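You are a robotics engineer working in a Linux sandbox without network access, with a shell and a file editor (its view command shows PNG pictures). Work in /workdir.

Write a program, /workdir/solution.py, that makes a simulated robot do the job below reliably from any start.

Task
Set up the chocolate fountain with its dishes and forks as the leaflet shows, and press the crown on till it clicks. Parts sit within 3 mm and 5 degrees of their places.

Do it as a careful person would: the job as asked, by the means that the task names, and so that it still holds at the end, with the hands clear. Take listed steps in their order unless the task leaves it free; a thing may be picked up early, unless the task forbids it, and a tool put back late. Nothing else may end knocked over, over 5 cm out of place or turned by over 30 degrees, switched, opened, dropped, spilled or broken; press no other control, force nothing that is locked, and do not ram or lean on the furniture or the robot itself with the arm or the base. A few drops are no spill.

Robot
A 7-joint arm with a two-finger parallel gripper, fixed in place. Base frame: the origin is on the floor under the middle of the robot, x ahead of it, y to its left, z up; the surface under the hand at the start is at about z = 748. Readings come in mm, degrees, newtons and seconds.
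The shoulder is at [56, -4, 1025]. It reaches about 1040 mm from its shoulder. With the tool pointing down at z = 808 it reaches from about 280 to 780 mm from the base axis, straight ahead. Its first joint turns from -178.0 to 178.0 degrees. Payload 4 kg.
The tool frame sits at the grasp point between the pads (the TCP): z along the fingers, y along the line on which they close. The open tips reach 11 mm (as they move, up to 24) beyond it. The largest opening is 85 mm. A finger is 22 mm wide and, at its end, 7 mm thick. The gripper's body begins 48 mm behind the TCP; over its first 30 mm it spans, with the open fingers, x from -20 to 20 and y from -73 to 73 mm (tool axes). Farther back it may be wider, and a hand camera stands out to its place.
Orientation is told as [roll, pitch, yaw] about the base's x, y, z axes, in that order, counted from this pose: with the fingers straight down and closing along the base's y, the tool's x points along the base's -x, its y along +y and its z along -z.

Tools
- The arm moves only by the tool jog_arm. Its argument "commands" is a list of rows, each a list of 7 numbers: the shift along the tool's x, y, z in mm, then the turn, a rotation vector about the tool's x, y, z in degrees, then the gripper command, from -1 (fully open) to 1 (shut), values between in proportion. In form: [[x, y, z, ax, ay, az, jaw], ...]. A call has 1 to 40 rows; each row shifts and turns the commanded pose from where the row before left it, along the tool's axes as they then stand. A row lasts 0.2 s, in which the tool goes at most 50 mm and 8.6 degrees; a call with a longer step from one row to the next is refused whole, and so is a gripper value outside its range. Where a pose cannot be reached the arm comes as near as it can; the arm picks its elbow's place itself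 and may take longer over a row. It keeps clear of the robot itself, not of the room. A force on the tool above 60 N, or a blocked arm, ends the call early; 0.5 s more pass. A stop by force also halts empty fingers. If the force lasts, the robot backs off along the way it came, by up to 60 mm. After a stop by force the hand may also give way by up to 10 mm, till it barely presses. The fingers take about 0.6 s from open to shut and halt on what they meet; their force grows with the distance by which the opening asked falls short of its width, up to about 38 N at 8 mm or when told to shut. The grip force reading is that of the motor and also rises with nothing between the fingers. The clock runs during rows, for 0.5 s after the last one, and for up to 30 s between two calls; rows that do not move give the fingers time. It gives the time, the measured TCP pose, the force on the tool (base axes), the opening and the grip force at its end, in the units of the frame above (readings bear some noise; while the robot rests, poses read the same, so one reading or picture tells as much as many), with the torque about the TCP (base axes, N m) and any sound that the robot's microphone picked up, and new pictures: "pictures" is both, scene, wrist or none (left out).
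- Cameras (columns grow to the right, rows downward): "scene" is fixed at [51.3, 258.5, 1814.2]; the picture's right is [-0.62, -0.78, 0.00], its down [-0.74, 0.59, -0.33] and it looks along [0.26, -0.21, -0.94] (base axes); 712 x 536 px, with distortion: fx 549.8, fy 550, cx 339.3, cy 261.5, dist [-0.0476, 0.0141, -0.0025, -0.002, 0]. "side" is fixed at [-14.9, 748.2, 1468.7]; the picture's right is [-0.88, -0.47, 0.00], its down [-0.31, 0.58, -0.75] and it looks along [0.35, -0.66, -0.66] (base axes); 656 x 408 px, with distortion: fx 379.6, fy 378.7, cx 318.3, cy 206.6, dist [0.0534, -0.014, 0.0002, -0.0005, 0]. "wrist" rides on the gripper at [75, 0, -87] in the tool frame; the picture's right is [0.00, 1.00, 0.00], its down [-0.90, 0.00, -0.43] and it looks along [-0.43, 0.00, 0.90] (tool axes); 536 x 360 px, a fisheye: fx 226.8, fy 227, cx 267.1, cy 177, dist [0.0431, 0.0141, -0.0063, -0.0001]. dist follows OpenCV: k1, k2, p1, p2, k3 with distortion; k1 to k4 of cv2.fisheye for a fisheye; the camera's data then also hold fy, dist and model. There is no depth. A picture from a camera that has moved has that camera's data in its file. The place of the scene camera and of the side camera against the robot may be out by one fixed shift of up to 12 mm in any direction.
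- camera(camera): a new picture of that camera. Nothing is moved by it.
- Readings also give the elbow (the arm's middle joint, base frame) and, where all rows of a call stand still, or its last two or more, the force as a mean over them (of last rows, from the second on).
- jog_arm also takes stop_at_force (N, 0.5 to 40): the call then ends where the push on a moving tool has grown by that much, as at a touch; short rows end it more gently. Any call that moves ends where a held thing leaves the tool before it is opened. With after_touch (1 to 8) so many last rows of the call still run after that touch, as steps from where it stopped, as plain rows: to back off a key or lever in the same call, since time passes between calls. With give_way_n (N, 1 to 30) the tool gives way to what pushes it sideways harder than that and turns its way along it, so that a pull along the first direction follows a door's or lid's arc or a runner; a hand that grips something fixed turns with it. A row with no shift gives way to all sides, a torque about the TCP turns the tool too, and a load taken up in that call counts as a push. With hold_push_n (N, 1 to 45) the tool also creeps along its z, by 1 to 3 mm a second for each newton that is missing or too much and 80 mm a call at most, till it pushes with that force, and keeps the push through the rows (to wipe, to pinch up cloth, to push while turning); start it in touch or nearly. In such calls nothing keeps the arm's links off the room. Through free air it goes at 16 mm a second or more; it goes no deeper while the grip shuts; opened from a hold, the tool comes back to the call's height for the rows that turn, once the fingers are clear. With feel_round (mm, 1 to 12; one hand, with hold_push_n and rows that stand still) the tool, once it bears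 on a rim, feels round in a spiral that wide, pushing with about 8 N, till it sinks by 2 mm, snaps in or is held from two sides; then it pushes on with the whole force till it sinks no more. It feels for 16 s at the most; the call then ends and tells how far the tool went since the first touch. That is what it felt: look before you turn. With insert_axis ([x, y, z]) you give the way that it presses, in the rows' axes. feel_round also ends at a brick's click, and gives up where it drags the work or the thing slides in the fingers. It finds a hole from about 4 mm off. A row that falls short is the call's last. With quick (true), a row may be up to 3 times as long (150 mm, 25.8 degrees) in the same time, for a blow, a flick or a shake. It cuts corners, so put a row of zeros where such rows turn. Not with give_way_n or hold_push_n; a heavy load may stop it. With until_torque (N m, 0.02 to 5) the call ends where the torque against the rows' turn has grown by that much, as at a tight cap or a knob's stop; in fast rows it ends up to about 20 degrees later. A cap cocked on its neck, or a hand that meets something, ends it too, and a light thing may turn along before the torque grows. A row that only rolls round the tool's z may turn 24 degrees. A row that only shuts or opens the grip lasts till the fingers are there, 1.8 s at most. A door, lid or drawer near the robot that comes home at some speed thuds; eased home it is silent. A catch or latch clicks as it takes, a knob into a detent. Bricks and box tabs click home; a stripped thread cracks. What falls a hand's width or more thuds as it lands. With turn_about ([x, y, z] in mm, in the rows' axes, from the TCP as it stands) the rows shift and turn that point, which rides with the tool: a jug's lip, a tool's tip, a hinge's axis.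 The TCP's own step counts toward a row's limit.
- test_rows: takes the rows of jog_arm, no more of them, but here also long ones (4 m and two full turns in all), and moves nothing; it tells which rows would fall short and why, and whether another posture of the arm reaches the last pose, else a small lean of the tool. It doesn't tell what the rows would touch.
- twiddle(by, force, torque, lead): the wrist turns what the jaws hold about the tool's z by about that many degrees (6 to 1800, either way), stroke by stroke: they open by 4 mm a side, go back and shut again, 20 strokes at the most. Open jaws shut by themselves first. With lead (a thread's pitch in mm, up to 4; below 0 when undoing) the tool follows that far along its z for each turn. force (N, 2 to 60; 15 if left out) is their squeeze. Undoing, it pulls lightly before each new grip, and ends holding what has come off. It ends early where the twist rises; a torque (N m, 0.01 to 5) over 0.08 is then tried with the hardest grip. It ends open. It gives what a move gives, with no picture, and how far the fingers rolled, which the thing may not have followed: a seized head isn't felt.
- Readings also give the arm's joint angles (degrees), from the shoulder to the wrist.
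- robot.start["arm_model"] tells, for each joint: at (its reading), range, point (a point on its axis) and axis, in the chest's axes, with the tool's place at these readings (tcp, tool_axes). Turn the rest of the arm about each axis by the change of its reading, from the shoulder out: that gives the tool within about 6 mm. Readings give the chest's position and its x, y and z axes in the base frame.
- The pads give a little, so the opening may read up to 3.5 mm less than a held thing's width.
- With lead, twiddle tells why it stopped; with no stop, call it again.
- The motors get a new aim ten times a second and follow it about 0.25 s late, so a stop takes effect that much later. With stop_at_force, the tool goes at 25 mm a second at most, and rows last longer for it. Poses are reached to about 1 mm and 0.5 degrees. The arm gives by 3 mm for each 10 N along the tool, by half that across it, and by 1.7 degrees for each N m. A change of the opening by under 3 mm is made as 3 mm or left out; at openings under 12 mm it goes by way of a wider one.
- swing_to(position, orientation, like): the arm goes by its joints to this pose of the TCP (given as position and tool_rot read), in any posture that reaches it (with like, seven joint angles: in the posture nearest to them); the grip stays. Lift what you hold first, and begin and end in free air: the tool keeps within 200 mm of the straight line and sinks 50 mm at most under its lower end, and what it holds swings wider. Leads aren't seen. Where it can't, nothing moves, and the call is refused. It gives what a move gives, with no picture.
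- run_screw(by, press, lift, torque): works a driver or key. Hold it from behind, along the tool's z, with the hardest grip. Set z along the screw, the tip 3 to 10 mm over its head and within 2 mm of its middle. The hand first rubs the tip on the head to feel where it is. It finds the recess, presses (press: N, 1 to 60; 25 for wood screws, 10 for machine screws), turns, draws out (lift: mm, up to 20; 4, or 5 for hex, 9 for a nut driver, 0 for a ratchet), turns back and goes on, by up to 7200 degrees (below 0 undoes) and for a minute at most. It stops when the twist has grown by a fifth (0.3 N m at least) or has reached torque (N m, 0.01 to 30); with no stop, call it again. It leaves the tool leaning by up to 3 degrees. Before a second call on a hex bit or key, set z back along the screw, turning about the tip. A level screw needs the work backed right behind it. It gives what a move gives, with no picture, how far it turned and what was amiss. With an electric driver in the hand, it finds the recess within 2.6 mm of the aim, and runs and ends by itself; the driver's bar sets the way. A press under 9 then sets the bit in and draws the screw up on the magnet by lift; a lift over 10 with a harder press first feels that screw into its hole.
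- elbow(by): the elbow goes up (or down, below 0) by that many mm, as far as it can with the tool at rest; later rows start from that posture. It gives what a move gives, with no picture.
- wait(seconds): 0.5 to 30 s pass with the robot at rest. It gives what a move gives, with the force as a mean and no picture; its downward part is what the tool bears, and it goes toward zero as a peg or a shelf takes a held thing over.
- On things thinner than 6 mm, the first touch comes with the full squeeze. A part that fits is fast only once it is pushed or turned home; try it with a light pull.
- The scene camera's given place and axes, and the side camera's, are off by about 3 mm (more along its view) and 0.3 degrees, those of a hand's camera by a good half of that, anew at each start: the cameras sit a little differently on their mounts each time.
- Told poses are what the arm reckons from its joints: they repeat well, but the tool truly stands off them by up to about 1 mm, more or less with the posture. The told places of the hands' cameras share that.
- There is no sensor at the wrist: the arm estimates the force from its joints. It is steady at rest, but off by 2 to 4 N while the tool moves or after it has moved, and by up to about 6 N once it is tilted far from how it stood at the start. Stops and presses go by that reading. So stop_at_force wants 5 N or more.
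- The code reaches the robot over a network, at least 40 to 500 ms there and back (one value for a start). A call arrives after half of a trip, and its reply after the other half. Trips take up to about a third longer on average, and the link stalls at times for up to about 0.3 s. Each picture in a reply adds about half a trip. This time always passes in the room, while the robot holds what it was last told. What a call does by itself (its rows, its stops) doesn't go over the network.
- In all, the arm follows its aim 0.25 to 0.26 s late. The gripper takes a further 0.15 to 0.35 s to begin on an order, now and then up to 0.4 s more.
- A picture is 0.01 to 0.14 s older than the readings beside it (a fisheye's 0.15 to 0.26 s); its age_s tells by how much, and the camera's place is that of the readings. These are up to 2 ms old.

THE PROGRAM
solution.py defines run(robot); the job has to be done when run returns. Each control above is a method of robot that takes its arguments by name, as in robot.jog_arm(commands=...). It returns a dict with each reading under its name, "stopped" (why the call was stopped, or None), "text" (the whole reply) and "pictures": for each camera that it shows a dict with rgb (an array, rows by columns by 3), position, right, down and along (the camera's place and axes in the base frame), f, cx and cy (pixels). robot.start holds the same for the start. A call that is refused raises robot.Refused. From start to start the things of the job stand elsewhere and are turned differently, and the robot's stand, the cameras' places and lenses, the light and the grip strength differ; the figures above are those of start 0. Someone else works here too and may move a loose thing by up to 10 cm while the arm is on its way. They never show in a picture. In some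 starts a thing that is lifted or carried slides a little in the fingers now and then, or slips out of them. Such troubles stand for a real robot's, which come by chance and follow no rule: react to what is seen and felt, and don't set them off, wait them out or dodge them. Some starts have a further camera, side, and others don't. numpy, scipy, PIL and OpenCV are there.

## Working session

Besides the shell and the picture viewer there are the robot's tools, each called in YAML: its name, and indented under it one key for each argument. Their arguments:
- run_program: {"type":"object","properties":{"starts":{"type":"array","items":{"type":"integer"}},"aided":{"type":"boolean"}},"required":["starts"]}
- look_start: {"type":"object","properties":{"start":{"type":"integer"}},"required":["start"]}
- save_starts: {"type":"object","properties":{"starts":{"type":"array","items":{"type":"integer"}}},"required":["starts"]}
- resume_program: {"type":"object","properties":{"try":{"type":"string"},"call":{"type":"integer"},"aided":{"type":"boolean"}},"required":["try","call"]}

Start 0 reads:
time: 0.0
position: [314.2, -325.6, 1054.0]
tool_rot: [0.1, 0.0, -0.1]
force: [-0.1, 0.0, 0.1]
ft_torque: [0.01, -0.01, 0.0]
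opening: 85.0
gripper_force: 0.0
joint angles: [-49.0, 14.6, 4.2, 88.0, -1.2, 77.5, -126.7]
elbow: [126.0, -83.9, 1432.0]
chest position: [0.1, -0.1, 1024.8]
chest axes: [[1.0, -0.0002, 0.0], [0.0002, 1.0, 0.0], [0.0, 0.0, 1.0]]
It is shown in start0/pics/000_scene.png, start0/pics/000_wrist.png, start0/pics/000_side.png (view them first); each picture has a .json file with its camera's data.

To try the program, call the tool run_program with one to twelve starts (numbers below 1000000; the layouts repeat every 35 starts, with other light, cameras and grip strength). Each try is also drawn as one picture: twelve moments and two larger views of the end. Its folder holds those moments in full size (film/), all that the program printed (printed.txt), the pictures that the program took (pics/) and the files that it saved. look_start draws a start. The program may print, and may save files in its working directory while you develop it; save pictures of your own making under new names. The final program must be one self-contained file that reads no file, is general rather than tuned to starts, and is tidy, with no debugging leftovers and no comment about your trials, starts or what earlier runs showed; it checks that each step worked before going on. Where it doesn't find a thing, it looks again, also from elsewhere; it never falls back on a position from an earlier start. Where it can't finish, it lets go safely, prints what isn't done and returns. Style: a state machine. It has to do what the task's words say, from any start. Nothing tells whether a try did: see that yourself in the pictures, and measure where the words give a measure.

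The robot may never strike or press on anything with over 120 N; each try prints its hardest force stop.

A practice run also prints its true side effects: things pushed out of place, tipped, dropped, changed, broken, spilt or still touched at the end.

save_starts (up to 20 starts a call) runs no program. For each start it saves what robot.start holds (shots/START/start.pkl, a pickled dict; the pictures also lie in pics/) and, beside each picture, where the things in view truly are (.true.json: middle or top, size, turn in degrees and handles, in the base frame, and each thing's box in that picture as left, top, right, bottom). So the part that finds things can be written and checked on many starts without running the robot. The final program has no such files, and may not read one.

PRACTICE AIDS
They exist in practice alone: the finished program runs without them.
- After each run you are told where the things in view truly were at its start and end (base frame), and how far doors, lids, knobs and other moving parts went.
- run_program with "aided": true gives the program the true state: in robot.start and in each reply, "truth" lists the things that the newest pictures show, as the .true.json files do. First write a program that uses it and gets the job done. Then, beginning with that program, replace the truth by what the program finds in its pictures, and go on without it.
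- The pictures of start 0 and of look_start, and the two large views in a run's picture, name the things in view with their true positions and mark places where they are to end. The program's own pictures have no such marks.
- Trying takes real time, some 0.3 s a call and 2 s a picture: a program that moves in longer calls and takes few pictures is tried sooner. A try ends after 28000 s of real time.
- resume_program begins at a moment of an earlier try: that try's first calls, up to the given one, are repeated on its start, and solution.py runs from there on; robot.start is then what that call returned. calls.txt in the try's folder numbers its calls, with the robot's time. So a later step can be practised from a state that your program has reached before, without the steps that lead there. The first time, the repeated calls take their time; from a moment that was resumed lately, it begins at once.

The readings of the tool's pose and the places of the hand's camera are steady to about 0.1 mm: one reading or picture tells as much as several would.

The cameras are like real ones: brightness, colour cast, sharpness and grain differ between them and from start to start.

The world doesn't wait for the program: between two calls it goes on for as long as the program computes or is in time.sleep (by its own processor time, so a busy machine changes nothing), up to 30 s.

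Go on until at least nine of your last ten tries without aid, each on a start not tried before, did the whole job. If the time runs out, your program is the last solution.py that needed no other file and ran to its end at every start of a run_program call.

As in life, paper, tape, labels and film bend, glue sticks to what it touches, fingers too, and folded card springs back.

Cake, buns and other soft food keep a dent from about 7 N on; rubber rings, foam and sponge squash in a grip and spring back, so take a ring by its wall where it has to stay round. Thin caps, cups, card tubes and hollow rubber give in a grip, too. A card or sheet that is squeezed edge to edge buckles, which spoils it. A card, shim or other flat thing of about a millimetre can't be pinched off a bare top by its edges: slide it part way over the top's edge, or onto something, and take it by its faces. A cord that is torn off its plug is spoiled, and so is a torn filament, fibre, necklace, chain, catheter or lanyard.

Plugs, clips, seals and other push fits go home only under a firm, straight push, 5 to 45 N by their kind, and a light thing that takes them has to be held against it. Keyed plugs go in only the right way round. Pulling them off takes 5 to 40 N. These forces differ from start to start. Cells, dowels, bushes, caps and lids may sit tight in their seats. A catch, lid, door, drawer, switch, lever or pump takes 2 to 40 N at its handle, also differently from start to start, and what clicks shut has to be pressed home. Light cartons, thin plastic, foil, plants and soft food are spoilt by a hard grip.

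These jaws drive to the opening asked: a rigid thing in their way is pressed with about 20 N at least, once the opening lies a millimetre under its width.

```bash
cd /workdir; ls -laR . | head -50; cat start0/pics/*.json; nproc; python3 -c "import cv2, scipy, numpy, sys; print(cv2.__version__, scipy.__version__, numpy.__version__, sys.version)"
```

```text
.:
total 16
drwxr-xr-x  4 agent agent 4096 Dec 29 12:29 .
drwxr-xr-x 22 root  root  4096 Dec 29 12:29 ..
drwxr-xr-x  2 agent agent 4096 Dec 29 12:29 pics
drwxr-xr-x  3 agent agent 4096 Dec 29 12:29 start0

./pics:
total 8
drwxr-xr-x 2 agent agent 4096 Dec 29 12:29 .
drwxr-xr-x 4 agent agent 4096 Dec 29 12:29 ..

./start0:
total 12
drwxr-xr-x 3 agent agent 4096 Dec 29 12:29 .
drwxr-xr-x 4 agent agent 4096 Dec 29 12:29 ..
drwxr-xr-x 2 agent agent 4096 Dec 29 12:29 pics

./start0/pics:
total 1452
drwxr-xr-x 2 agent agent   4096 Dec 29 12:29 .
drwxr-xr-x 3 agent agent   4096 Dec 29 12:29 ..
-rw-r--r-- 1 agent agent    275 Jan  1  1970 000_scene.json
-rw-r--r-- 1 agent agent 651166 Jan  1  1970 000_scene.png
-rw-r--r-- 1 agent agent    273 Jan  1  1970 000_side.json
-rw-r--r-- 1 agent agent 476196 Jan  1  1970 000_side.png
-rw-r--r-- 1 agent agent    269 Jan  1  1970 000_wrist.json
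-rw-r--r-- 1 agent agent 333497 Jan  1  1970 000_wrist.png
{"position": [51.3, 258.5, 1814.2], "right": [-0.6244, -0.7811, 0.0], "down": [-0.7367, 0.5888, -0.3326], "along": [0.2598, -0.2076, -0.9431], "f": 549.8, "cx": 339.3, "cy": 261.5, "fy": 550.0, "dist": [-0.0476, 0.0141, -0.0025, -0.002, 0], "model": "radial", "age_s": 0.096}{"position": [-14.9, 748.2, 1468.7], "right": [-0.882, -0.4712, 0.0], "down": [-0.3109, 0.582, -0.7514], "along": [0.3541, -0.6628, -0.6598], "f": 379.6, "cx": 318.3, "cy": 206.6, "fy": 378.7, "dist": [0.0534, -0.014, 0.0002, -0.0005, 0], "model": "radial", "age_s": 0.061}{"position": [239.4, -326.2, 1141.7], "right": [0.001, 1.0, 0.0023], "down": [0.9022, -0.0019, 0.4313], "along": [0.4313, 0.0016, -0.9022], "f": 226.8, "cx": 267.1, "cy": 177.0, "fy": 227.0, "dist": [0.0431, 0.0141, -0.0063, -0.0001], "model": "fisheye", "age_s": 0.22}2
4.12.0 1.16.1 2.3.5 3.13.15 (main, Aug  5 2026, 12:25:43) [GCC 15.3.0]
```

View /workdir/start0/pics/000_scene.png

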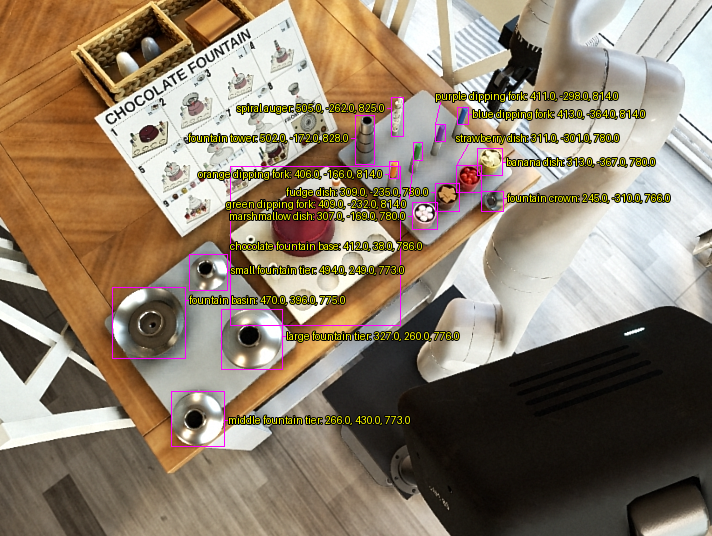

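View /workdir/start0/pics/000_wrist.png

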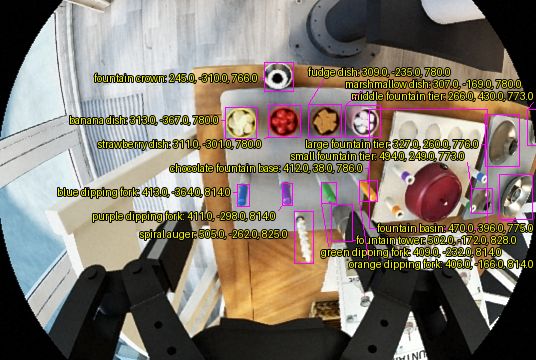

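View /workdir/start0/pics/000_side.png

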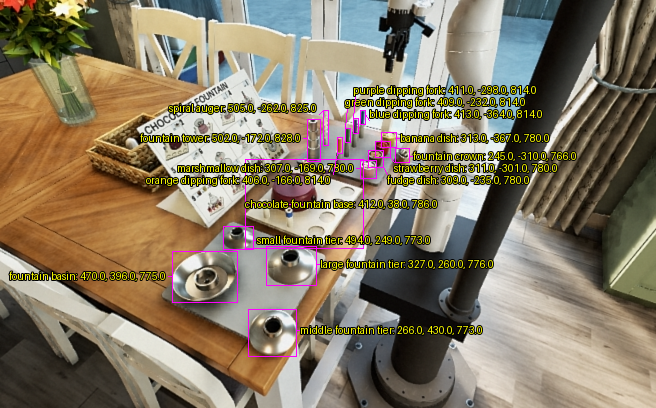

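save_starts:
  starts: [0,1,2,3,4,5,6,7,8,9,10,11,12,13,14,15,16,17,18,19]

```text
shots/0: start.pkl, pics/000_scene.true.json, pics/000_wrist.true.json, pics/000_side.true.json
shots/1: start.pkl, pics/000_scene.true.json, pics/000_wrist.true.json, pics/000_side.true.json
shots/2: start.pkl, pics/000_scene.true.json, pics/000_wrist.true.json, pics/000_side.true.json
shots/3: start.pkl, pics/000_scene.true.json, pics/000_wrist.true.json, pics/000_side.true.json
shots/4: start.pkl, pics/000_scene.true.json, pics/000_wrist.true.json, pics/000_side.true.json
shots/5: start.pkl, pics/000_scene.true.json, pics/000_wrist.true.json, pics/000_side.true.json
shots/6: start.pkl, pics/000_scene.true.json, pics/000_wrist.true.json, pics/000_side.true.json
shots/7: start.pkl, pics/000_scene.true.json, pics/000_wrist.true.json, pics/000_side.true.json
shots/8: start.pkl, pics/000_scene.true.json, pics/000_wrist.true.json, pics/000_side.true.json
shots/9: start.pkl, pics/000_scene.true.json, pics/000_wrist.true.json, pics/000_side.true.json
shots/10: start.pkl, pics/000_scene.true.json, pics/000_wrist.true.json, pics/000_side.true.json
shots/11: start.pkl, pics/000_scene.true.json, pics/000_wrist.true.json, pics/000_side.true.json
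shots/12: start.pkl, pics/000_scene.true.json, pics/000_wrist.true.json, pics/000_side.true.json
shots/13: start.pkl, pics/000_scene.true.json, pics/000_wrist.true.json, pics/000_side.true.json
shots/14: start.pkl, pics/000_scene.true.json, pics/000_wrist.true.json, pics/000_side.true.json
shots/15: start.pkl, pics/000_scene.true.json, pics/000_wrist.true.json, pics/000_side.true.json
shots/16: start.pkl, pics/000_scene.true.json, pics/000_wrist.true.json, pics/000_side.true.json
shots/17: start.pkl, pics/000_scene.true.json, pics/000_wrist.true.json, pics/000_side.true.json
shots/18: start.pkl, pics/000_scene.true.json, pics/000_wrist.true.json, pics/000_side.true.json
shots/19: start.pkl, pics/000_scene.true.json, pics/000_wrist.true.json, pics/000_side.true.json
```

save_starts:
  starts: [20,21,22,23,24,25,26,27,28,29,30,31,32,33,34]

```text
shots/20: start.pkl, pics/000_scene.true.json, pics/000_wrist.true.json, pics/000_side.true.json
shots/21: start.pkl, pics/000_scene.true.json, pics/000_wrist.true.json, pics/000_side.true.json
shots/22: start.pkl, pics/000_scene.true.json, pics/000_wrist.true.json, pics/000_side.true.json
shots/23: start.pkl, pics/000_scene.true.json, pics/000_wrist.true.json, pics/000_side.true.json
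shots/24: start.pkl, pics/000_scene.true.json, pics/000_wrist.true.json, pics/000_side.true.json
shots/25: start.pkl, pics/000_scene.true.json, pics/000_wrist.true.json, pics/000_side.true.json
shots/26: start.pkl, pics/000_scene.true.json, pics/000_wrist.true.json, pics/000_side.true.json
shots/27: start.pkl, pics/000_scene.true.json, pics/000_wrist.true.json, pics/000_side.true.json
shots/28: start.pkl, pics/000_scene.true.json, pics/000_wrist.true.json, pics/000_side.true.json
shots/29: start.pkl, pics/000_scene.true.json, pics/000_wrist.true.json, pics/000_side.true.json
shots/30: start.pkl, pics/000_scene.true.json, pics/000_wrist.true.json, pics/000_side.true.json
shots/31: start.pkl, pics/000_scene.true.json, pics/000_wrist.true.json, pics/000_side.true.json
shots/32: start.pkl, pics/000_scene.true.json, pics/000_wrist.true.json, pics/000_side.true.json
shots/33: start.pkl, pics/000_scene.true.json, pics/000_wrist.true.json, pics/000_side.true.json
shots/34: start.pkl, pics/000_scene.true.json, pics/000_wrist.true.json, pics/000_side.true.json
```

```bash
cd /workdir; ls -R shots/0; cat shots/0/pics/000_scene.true.json; python3 -c "
import pickle
d=pickle.load(open('shots/0/start.pkl','rb'))
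for k,v in d.items():
    if k=='pictures':
        for c,p in v.items(): print(c,{a:(b if a!='rgb' else b.shape) for a,b in p.items()})
    else: print(k,v)
"
```

```text
shots/0:
pics
start.pkl

shots/0/pics:
000_scene.json
000_scene.png
000_scene.true.json
000_side.json
000_side.png
000_side.true.json
000_wrist.json
000_wrist.png
000_wrist.true.json
{"time_s": 0.0, "things": [{"name": "chocolate fountain base", "centre": [412.0, 38.0, 786.0], "size": [260.0, 244.0, 76.0], "yaw": -90.0, "tilt": 0, "foot_top_z": [748.0, 824.0], "box": [230, 166, 400, 325]}, {"name": "fountain basin", "centre": [470.0, 396.0, 775.0], "size": [140.0, 136.0, 30.0], "yaw": -88.0, "tilt": 0, "foot_top_z": [760.0, 790.0], "box": [112, 287, 185, 358]}, {"name": "spiral auger", "centre": [505.0, -262.0, 825.0], "size": [16.0, 16.0, 130.0], "yaw": -88.0, "tilt": 0, "foot_top_z": [760.0, 890.0], "box": [391, 97, 403, 136]}, {"name": "fountain tower", "centre": [502.0, -172.0, 828.0], "size": [41.0, 39.0, 136.0], "yaw": -88.0, "tilt": 0, "foot_top_z": [760.0, 896.0], "box": [355, 115, 374, 164]}, {"name": "large fountain tier", "centre": [327.0, 260.0, 776.0], "size": [120.0, 114.0, 33.0], "yaw": -88.0, "tilt": 0, "foot_top_z": [760.0, 793.0], "box": [221, 309, 282, 369]}, {"name": "middle fountain tier", "centre": [266.0, 430.0, 773.0], "size": [98.0, 93.0, 30.0], "yaw": 28.0, "tilt": 8, "foot_top_z": [750.0, 797.0], "box": [171, 391, 224, 446]}, {"name": "small fountain tier", "centre": [494.0, 249.0, 773.0], "size": [76.0, 72.0, 27.0], "yaw": -88.0, "tilt": 0, "foot_top_z": [760.0, 787.0], "box": [189, 254, 227, 290]}, {"name": "strawberry dish", "centre": [311.0, -301.0, 780.0], "size": [48.0, 48.0, 41.0], "yaw": -88.0, "tilt": 0, "foot_top_z": [760.0, 801.0], "box": [456, 165, 481, 192]}, {"name":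 "marshmallow dish", "centre": [307.0, -169.0, 780.0], "size": [48.0, 48.0, 41.0], "yaw": -88.0, "tilt": 0, "foot_top_z": [760.0, 801.0], "box": [412, 202, 437, 229]}, {"name": "banana dish", "centre": [313.0, -367.0, 780.0], "size": [48.0, 48.0, 41.0], "yaw": -88.0, "tilt": 0, "foot_top_z": [760.0, 801.0], "box": [477, 148, 502, 175]}, {"name": "fudge dish", "centre": [309.0, -235.0, 780.0], "size": [48.0, 48.0, 41.0], "yaw": -88.0, "tilt": 0, "foot_top_z": [760.0, 801.0], "box": [435, 183, 459, 211]}, {"name": "blue dipping fork", "centre": [413.0, -364.0, 814.0], "size": [13.0, 13.0, 102.0], "yaw": -88.0, "tilt": 0, "foot_top_z": [763.0, 865.0], "box": [457, 107, 468, 124]}, {"name": "green dipping fork", "centre": [409.0, -232.0, 814.0], "size": [13.0, 13.0, 102.0], "yaw": -88.0, "tilt": 0, "foot_top_z": [763.0, 865.0], "box": [413, 142, 422, 160]}, {"name": "orange dipping fork", "centre": [406.0, -166.0, 814.0], "size": [13.0, 13.0, 102.0], "yaw": -88.0, "tilt": 0, "foot_top_z": [763.0, 865.0], "box": [389, 161, 398, 178]}, {"name": "purple dipping fork", "centre": [411.0, -298.0, 814.0], "size": [13.0, 13.0, 102.0], "yaw": -88.0, "tilt": 0, "foot_top_z": [763.0, 865.0], "box": [435, 124, 445, 141]}, {"name": "fountain crown", "centre": [245.0, -310.0, 766.0], "size": [42.0, 42.0, 24.0], "yaw": -75.0, "tilt": 24, "foot_top_z": [745.0, 787.0], "box": [481, 191, 503, 211]}]}stopped None
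text time: 0.0
position: [314.2, -325.6, 1054.0]
tool_rot: [0.1, 0.0, -0.1]
force: [-0.1, 0.0, 0.1]
ft_torque: [0.01, -0.01, 0.0]
opening: 85.0
gripper_force: 0.0
joint angles: [-49.0, 14.6, 4.2, 88.0, -1.2, 77.5, -126.7]
elbow: [126.0, -83.9, 1432.0]
chest position: [0.1, -0.1, 1024.8]
chest axes: [[1.0, -0.0002, 0.0], [0.0002, 1.0, 0.0], [0.0, 0.0, 1.0]]
time 0.0
position [314.2, -325.6, 1054.0]
tool_rot [0.1, 0.0, -0.1]
force [-0.1, 0.0, 0.1]
ft_torque [0.01, -0.01, 0.0]
opening 85.0
gripper_force 0.0
joint angles [-49.0, 14.6, 4.2, 88.0, -1.2, 77.5, -126.7]
elbow [126.0, -83.9, 1432.0]
chest position [0.1, -0.1, 1024.8]
chest axes [[1.0, -0.0002, 0.0], [0.0002, 1.0, 0.0], [0.0, 0.0, 1.0]]
scene {'position': array([  51.3,  258.5, 1814.2]), 'right': array([-0.6244, -0.7811,  0.    ]), 'down': array([-0.7367,  0.5888, -0.3326]), 'along': array([ 0.2598, -0.2076, -0.9431]), 'f': 549.8, 'cx': 339.3, 'cy': 261.5, 'fy': 550.0, 'dist': array([-0.0476,  0.0141, -0.0025, -0.002 ,  0.    ]), 'model': 'radial', 'age_s': 0.096, 'rgb': (536, 712, 3)}
wrist {'position': array([ 239.4, -326.2, 1141.7]), 'right': array([0.001 , 1.    , 0.0023]), 'down': array([ 0.9022, -0.0019,  0.4313]), 'along': array([ 0.4313,  0.0016, -0.9022]), 'f': 226.8, 'cx': 267.1, 'cy': 177.0, 'fy': 227.0, 'dist': array([ 0.0431,  0.0141, -0.0063, -0.0001]), 'model': 'fisheye', 'age_s': 0.22, 'rgb': (360, 536, 3)}
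side {'position': array([ -14.9,  748.2, 1468.7]), 'right': array([-0.882 , -0.4712,  0.    ]), 'down': array([-0.3109,  0.582 , -0.7514]), 'along': array([ 0.3541, -0.6628, -0.6598]), 'f': 379.6, 'cx': 318.3, 'cy': 206.6, 'fy': 378.7, 'dist': array([ 0.0534, -0.014 ,  0.0002, -0.0005,  0.    ]), 'model': 'radial', 'age_s': 0.061, 'rgb': (408, 656, 3)}
arm_model {'at': [-49.0, 14.57, 4.25, 88.03, -1.15, 77.45, -126.69], 'range': [[-175.0, 175.0], [-126.0, 126.0], [-175.0, 175.0], [2.0, 145.0], [-175.0, 175.0], [-117.0, 117.0], [-175.0, 175.0]], 'point': [[60.0, 0.0, -128.4], [55.9, -3.5, 0.0], [85.9, -47.7, 203.6], [125.7, -83.8, 407.1], [252.2, -243.2, 361.6], [314.0, -326.0, 338.6], [314.3, -325.8, 171.1]], 'axis': [[0.0, 0.0, 1.0], [0.7548, 0.656, 0.0], [-0.165, 0.1899, -0.9678], [0.7997, 0.6001, -0.0186], [-0.5826, 0.7831, 0.2176], [0.8025, 0.5967, 0.001], [-0.0006, -0.0009, 1.0]], 'slides': [False, False, False, False, False, False, False], 'tcp': [314.4, -325.7, 29.1], 'tool_axes': [[-1.0, 0.0009, -0.0006], [0.0009, 1.0, 0.0009], [0.0006, 0.0009, -1.0]]}
```

```bash
cd /workdir; mkdir -p v; cat > montage.py <<'E'
import pickle, cv2, numpy as np, sys
def load(s): return pickle.load(open(f'shots/{s}/start.pkl','rb'))
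for k in range(0,35,6):
    ims=[]
    for s in range(k,min(k+6,35)):
        im=load(s)['pictures']['scene']['rgb'][:,:,::-1].copy()
        im=cv2.resize(im,(712,536))
        cv2.putText(im,str(s),(10,30),0,1,(0,255,255),2)
        ims.append(im)
    while len(ims)<6: ims.append(ims[0]*0)
    cv2.imwrite(f'v/m{k}.jpg',np.vstack([np.hstack(ims[:3]),np.hstack(ims[3:])]))
for s in range(35):
    d=load(s)
    print(s,d['position'],d['tool_rot'],{c:(p['rgb'].shape[:2],p['f'],p['model'],p['position'].tolist()) for c,p in d['pictures'].items()})
im=load(0)['pictures']['scene']['rgb'][:,:,::-1]
cv2.imwrite('v/a.png',cv2.resize(im[0:480,80:560],None,fx=3,fy=3,interpolation=cv2.INTER_CUBIC))
E
python3 montage.py
```

```text
0 [314.2, -325.6, 1054.0] [0.1, 0.0, -0.1] {'scene': ((536, 712), 549.8, 'radial', [51.3, 258.5, 1814.2]), 'wrist': ((360, 536), 226.8, 'fisheye', [239.4, -326.2, 1141.7]), 'side': ((408, 656), 379.6, 'radial', [-14.9, 748.2, 1468.7])}
1 [369.2, 274.1, 1061.1] [0.0, -0.1, -0.1] {'scene': ((536, 712), 716.7, 'radial', [577.0, 480.1, 2166.2]), 'wrist': ((360, 536), 226.8, 'fisheye', [293.8, 274.3, 1148.7]), 'side': ((408, 656), 431.6, 'radial', [-458.2, 460.5, 1597.7])}
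2 [302.1, 346.9, 1041.3] [0.0, 0.0, 0.0] {'scene': ((536, 712), 621.8, 'radial', [117.1, 153.1, 1862.2]), 'wrist': ((360, 536), 226.8, 'fisheye', [227.4, 347.3, 1128.8]), 'side': ((408, 656), 473.2, 'radial', [452.7, -415.3, 1512.7])}
3 [302.6, 385.4, 1008.2] [0.0, 0.0, 0.0] {'scene': ((536, 712), 639.8, 'radial', [407.4, 322.4, 1887.3]), 'wrist': ((360, 536), 226.8, 'fisheye', [227.9, 384.9, 1096.1]), 'side': ((408, 656), 484.4, 'radial', [440.7, -528.4, 1486.0])}
4 [37.2, 457.9, 1049.1] [0.1, -0.1, 0.1] {'scene': ((536, 712), 527.0, 'radial', [73.8, 400.7, 1885.9]), 'wrist': ((360, 536), 226.8, 'fisheye', [-37.8, 458.3, 1136.6]), 'side': ((408, 656), 555.5, 'radial', [410.7, -458.8, 1820.4])}
5 [349.6, 297.6, 1077.7] [0.0, -0.1, 0.0] {'scene': ((536, 712), 574.3, 'radial', [381.3, 443.0, 1880.7]), 'wrist': ((360, 536), 226.8, 'fisheye', [274.2, 298.2, 1165.5]), 'side': ((408, 656), 555.5, 'radial', [-975.7, 807.2, 1945.3])}
6 [121.6, 424.2, 1033.2] [0.0, 0.0, 0.0] {'scene': ((536, 712), 493.1, 'radial', [265.7, -115.0, 1811.7]), 'wrist': ((360, 536), 226.8, 'fisheye', [46.5, 424.3, 1121.2]), 'side': ((408, 656), 555.5, 'radial', [469.9, -691.9, 1786.1])}
7 [281.8, 363.4, 1092.0] [0.1, 0.0, 0.1] {'scene': ((536, 712), 547.9, 'radial', [332.6, 318.4, 1873.7]), 'wrist': ((360, 536), 226.8, 'fisheye', [206.9, 362.5, 1179.6]), 'side': ((408, 656), 457.2, 'radial', [-580.2, 463.1, 1449.8])}
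8 [441.2, 99.1, 1108.3] [0.0, 0.0, -0.1] {'scene': ((536, 712), 472.0, 'radial', [82.5, 326.4, 1875.0]), 'wrist': ((360, 536), 226.8, 'fisheye', [365.7, 99.8, 1196.0]), 'side': ((408, 656), 551.3, 'radial', [-601.2, 669.8, 1834.9])}
9 [458.3, -38.1, 1093.2] [0.0, -0.1, 0.0] {'scene': ((536, 712), 632.7, 'radial', [65.6, 40.5, 1811.6]), 'wrist': ((360, 536), 226.8, 'fisheye', [383.0, -37.7, 1180.7]), 'side': ((408, 656), 373.7, 'radial', [-372.6, 534.3, 1547.7])}
10 [347.6, 301.1, 1018.1] [-0.1, 0.0, 0.0] {'scene': ((536, 712), 504.8, 'radial', [217.0, 94.4, 1850.7]), 'wrist': ((360, 536), 226.8, 'fisheye', [272.6, 301.2, 1105.7]), 'side': ((408, 656), 453.9, 'radial', [-471.3, 482.2, 1511.1])}
11 [471.4, 18.7, 1064.2] [-0.1, -0.1, 0.0] {'scene': ((536, 712), 556.6, 'radial', [183.0, 282.0, 1913.2]), 'wrist': ((360, 536), 226.8, 'fisheye', [396.4, 18.4, 1152.0]), 'side': ((408, 656), 517.0, 'radial', [-627.7, 841.5, 1814.8])}
12 [377.3, 261.7, 1106.5] [0.1, 0.0, 0.0] {'scene': ((536, 712), 577.3, 'radial', [341.4, 520.4, 1872.5]), 'wrist': ((360, 536), 226.8, 'fisheye', [302.5, 261.9, 1194.2]), 'side': ((408, 656), 555.5, 'radial', [-691.9, 436.9, 1851.7])}
13 [114.1, 358.0, 1108.1] [-0.1, 0.0, 0.1] {'scene': ((536, 712), 494.2, 'radial', [235.3, 40.2, 1822.9]), 'wrist': ((360, 536), 226.8, 'fisheye', [38.9, 357.9, 1195.9]), 'side': ((408, 656), 424.3, 'radial', [-578.5, 417.6, 1545.7])}
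14 [99.0, 409.1, 1090.7] [0.0, 0.0, 0.1] {'scene': ((536, 712), 553.3, 'radial', [59.5, 296.8, 1860.7]), 'wrist': ((360, 536), 226.8, 'fisheye', [24.2, 409.3, 1178.4]), 'side': ((408, 656), 449.0, 'radial', [497.8, -321.9, 1569.6])}
15 [490.0, 97.9, 1042.7] [0.0, 0.0, -0.1] {'scene': ((536, 712), 716.7, 'radial', [751.8, -97.0, 2162.8]), 'wrist': ((360, 536), 226.8, 'fisheye', [415.2, 98.2, 1130.4]), 'side': ((408, 656), 430.5, 'radial', [-148.9, 609.4, 1538.6])}
16 [-32.5, 374.9, 1082.5] [0.1, 0.0, 0.0] {'scene': ((536, 712), 651.5, 'radial', [-83.9, 352.5, 1852.5]), 'wrist': ((360, 536), 226.8, 'fisheye', [-107.6, 375.2, 1170.2]), 'side': ((408, 656), 459.5, 'radial', [424.6, -128.8, 1669.8])}
17 [466.1, 280.4, 1010.0] [0.1, -0.1, 0.0] {'scene': ((536, 712), 464.1, 'radial', [-135.4, 440.6, 1858.3]), 'wrist': ((360, 536), 226.8, 'fisheye', [390.4, 280.1, 1097.7]), 'side': ((408, 656), 381.5, 'radial', [-606.4, 768.8, 1403.6])}
18 [233.0, 396.3, 1053.8] [-0.1, 0.0, 0.0] {'scene': ((536, 712), 550.1, 'radial', [437.7, 440.4, 1828.1]), 'wrist': ((360, 536), 226.8, 'fisheye', [157.9, 396.4, 1141.6]), 'side': ((408, 656), 444.1, 'radial', [-584.3, 593.7, 1467.2])}
19 [216.6, 443.9, 1016.9] [-0.1, 0.0, 0.0] {'scene': ((536, 712), 498.9, 'radial', [165.0, 23.2, 1843.7]), 'wrist': ((360, 536), 226.8, 'fisheye', [140.7, 444.1, 1104.5]), 'side': ((408, 656), 451.5, 'radial', [606.8, -372.2, 1458.1])}
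20 [488.3, 64.1, 1063.1] [0.0, 0.0, -0.1] {'scene': ((536, 712), 528.8, 'radial', [289.9, 374.1, 1806.7]), 'wrist': ((360, 536), 226.8, 'fisheye', [413.7, 64.5, 1150.7]), 'side': ((408, 656), 464.0, 'radial', [71.7, -647.2, 1497.5])}
21 [459.2, 20.1, 1090.6] [0.0, 0.0, 0.0] {'scene': ((536, 712), 555.1, 'radial', [320.3, 318.8, 1868.7]), 'wrist': ((360, 536), 226.8, 'fisheye', [384.5, 20.2, 1178.1]), 'side': ((408, 656), 372.3, 'radial', [-281.3, 477.2, 1691.7])}
22 [296.7, 299.6, 1087.0] [0.1, 0.0, 0.2] {'scene': ((536, 712), 684.5, 'radial', [442.3, 490.3, 1831.3]), 'wrist': ((360, 536), 226.8, 'fisheye', [221.5, 298.8, 1174.6]), 'side': ((408, 656), 542.7, 'radial', [577.2, -305.8, 1471.7])}
23 [144.3, 347.4, 1097.7] [0.0, 0.0, 0.0] {'scene': ((536, 712), 610.4, 'radial', [118.5, 209.0, 1885.6]), 'wrist': ((360, 536), 226.8, 'fisheye', [69.6, 346.8, 1185.5]), 'side': ((408, 656), 555.5, 'radial', [-878.1, 655.1, 1628.5])}
24 [198.8, 319.4, 1097.1] [0.0, 0.0, 0.0] {'scene': ((536, 712), 551.9, 'radial', [178.3, 135.7, 1844.5]), 'wrist': ((360, 536), 226.8, 'fisheye', [123.8, 319.6, 1185.0]), 'side': ((408, 656), 555.5, 'radial', [338.7, -540.1, 1833.4])}
25 [283.1, 362.1, 1097.6] [0.1, 0.0, 0.1] {'scene': ((536, 712), 590.7, 'radial', [326.4, 461.3, 1876.3]), 'wrist': ((360, 536), 226.8, 'fisheye', [207.4, 361.8, 1185.8]), 'side': ((408, 656), 367.3, 'radial', [-389.6, 585.4, 1639.8])}
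26 [166.0, 428.5, 1042.5] [0.0, 0.1, 0.0] {'scene': ((536, 712), 648.4, 'radial', [-211.0, 317.2, 2154.2]), 'wrist': ((360, 536), 226.8, 'fisheye', [91.0, 428.9, 1130.4]), 'side': ((408, 656), 413.4, 'radial', [460.7, -214.5, 1717.2])}
27 [213.2, 310.1, 1102.6] [0.0, 0.0, 0.0] {'scene': ((536, 712), 716.7, 'radial', [206.2, -55.0, 2157.6]), 'wrist': ((360, 536), 226.8, 'fisheye', [138.0, 309.9, 1190.2]), 'side': ((408, 656), 555.5, 'radial', [588.8, -436.2, 1857.2])}
28 [199.2, 414.2, 1051.1] [-0.1, 0.1, 0.0] {'scene': ((536, 712), 494.9, 'radial', [360.3, 5.4, 1809.3]), 'wrist': ((360, 536), 226.8, 'fisheye', [124.5, 414.1, 1139.0]), 'side': ((408, 656), 555.5, 'radial', [666.5, -555.8, 1774.8])}
29 [310.9, 338.2, 1096.5] [-0.1, 0.0, 0.3] {'scene': ((536, 712), 716.7, 'radial', [222.7, -4.0, 2150.7]), 'wrist': ((360, 536), 226.8, 'fisheye', [236.0, 337.5, 1184.2]), 'side': ((408, 656), 346.5, 'radial', [-283.4, 719.2, 1700.6])}
30 [292.5, 391.1, 1014.1] [0.0, 0.1, 0.1] {'scene': ((536, 712), 630.9, 'radial', [413.8, 566.3, 1828.7]), 'wrist': ((360, 536), 226.8, 'fisheye', [217.5, 390.3, 1101.9]), 'side': ((408, 656), 431.4, 'radial', [-607.7, 494.5, 1480.9])}
31 [313.3, 336.4, 1094.5] [0.0, 0.0, 0.0] {'scene': ((536, 712), 692.4, 'radial', [-132.1, 272.1, 1849.8]), 'wrist': ((360, 536), 226.8, 'fisheye', [237.9, 336.6, 1182.5]), 'side': ((408, 656), 452.0, 'radial', [483.7, -375.8, 1396.1])}
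32 [386.6, 185.4, 1089.6] [0.0, -0.1, 0.1] {'scene': ((536, 712), 553.1, 'radial', [476.8, 418.2, 1853.6]), 'wrist': ((360, 536), 226.8, 'fisheye', [311.9, 185.6, 1177.2]), 'side': ((408, 656), 416.3, 'radial', [-453.8, 474.8, 1574.0])}
33 [285.4, 309.1, 1027.5] [0.0, 0.0, 0.1] {'scene': ((536, 712), 672.4, 'radial', [144.6, -22.4, 2164.2]), 'wrist': ((360, 536), 226.8, 'fisheye', [210.1, 309.4, 1115.3]), 'side': ((408, 656), 464.7, 'radial', [-468.6, 470.1, 1628.7])}
34 [453.3, -15.2, 1103.7] [0.0, 0.0, 0.0] {'scene': ((536, 712), 567.0, 'radial', [155.9, 193.0, 1868.9]), 'wrist': ((360, 536), 226.8, 'fisheye', [378.1, -14.5, 1191.2]), 'side': ((408, 656), 424.9, 'radial', [-478.5, 367.3, 1452.8])}
```

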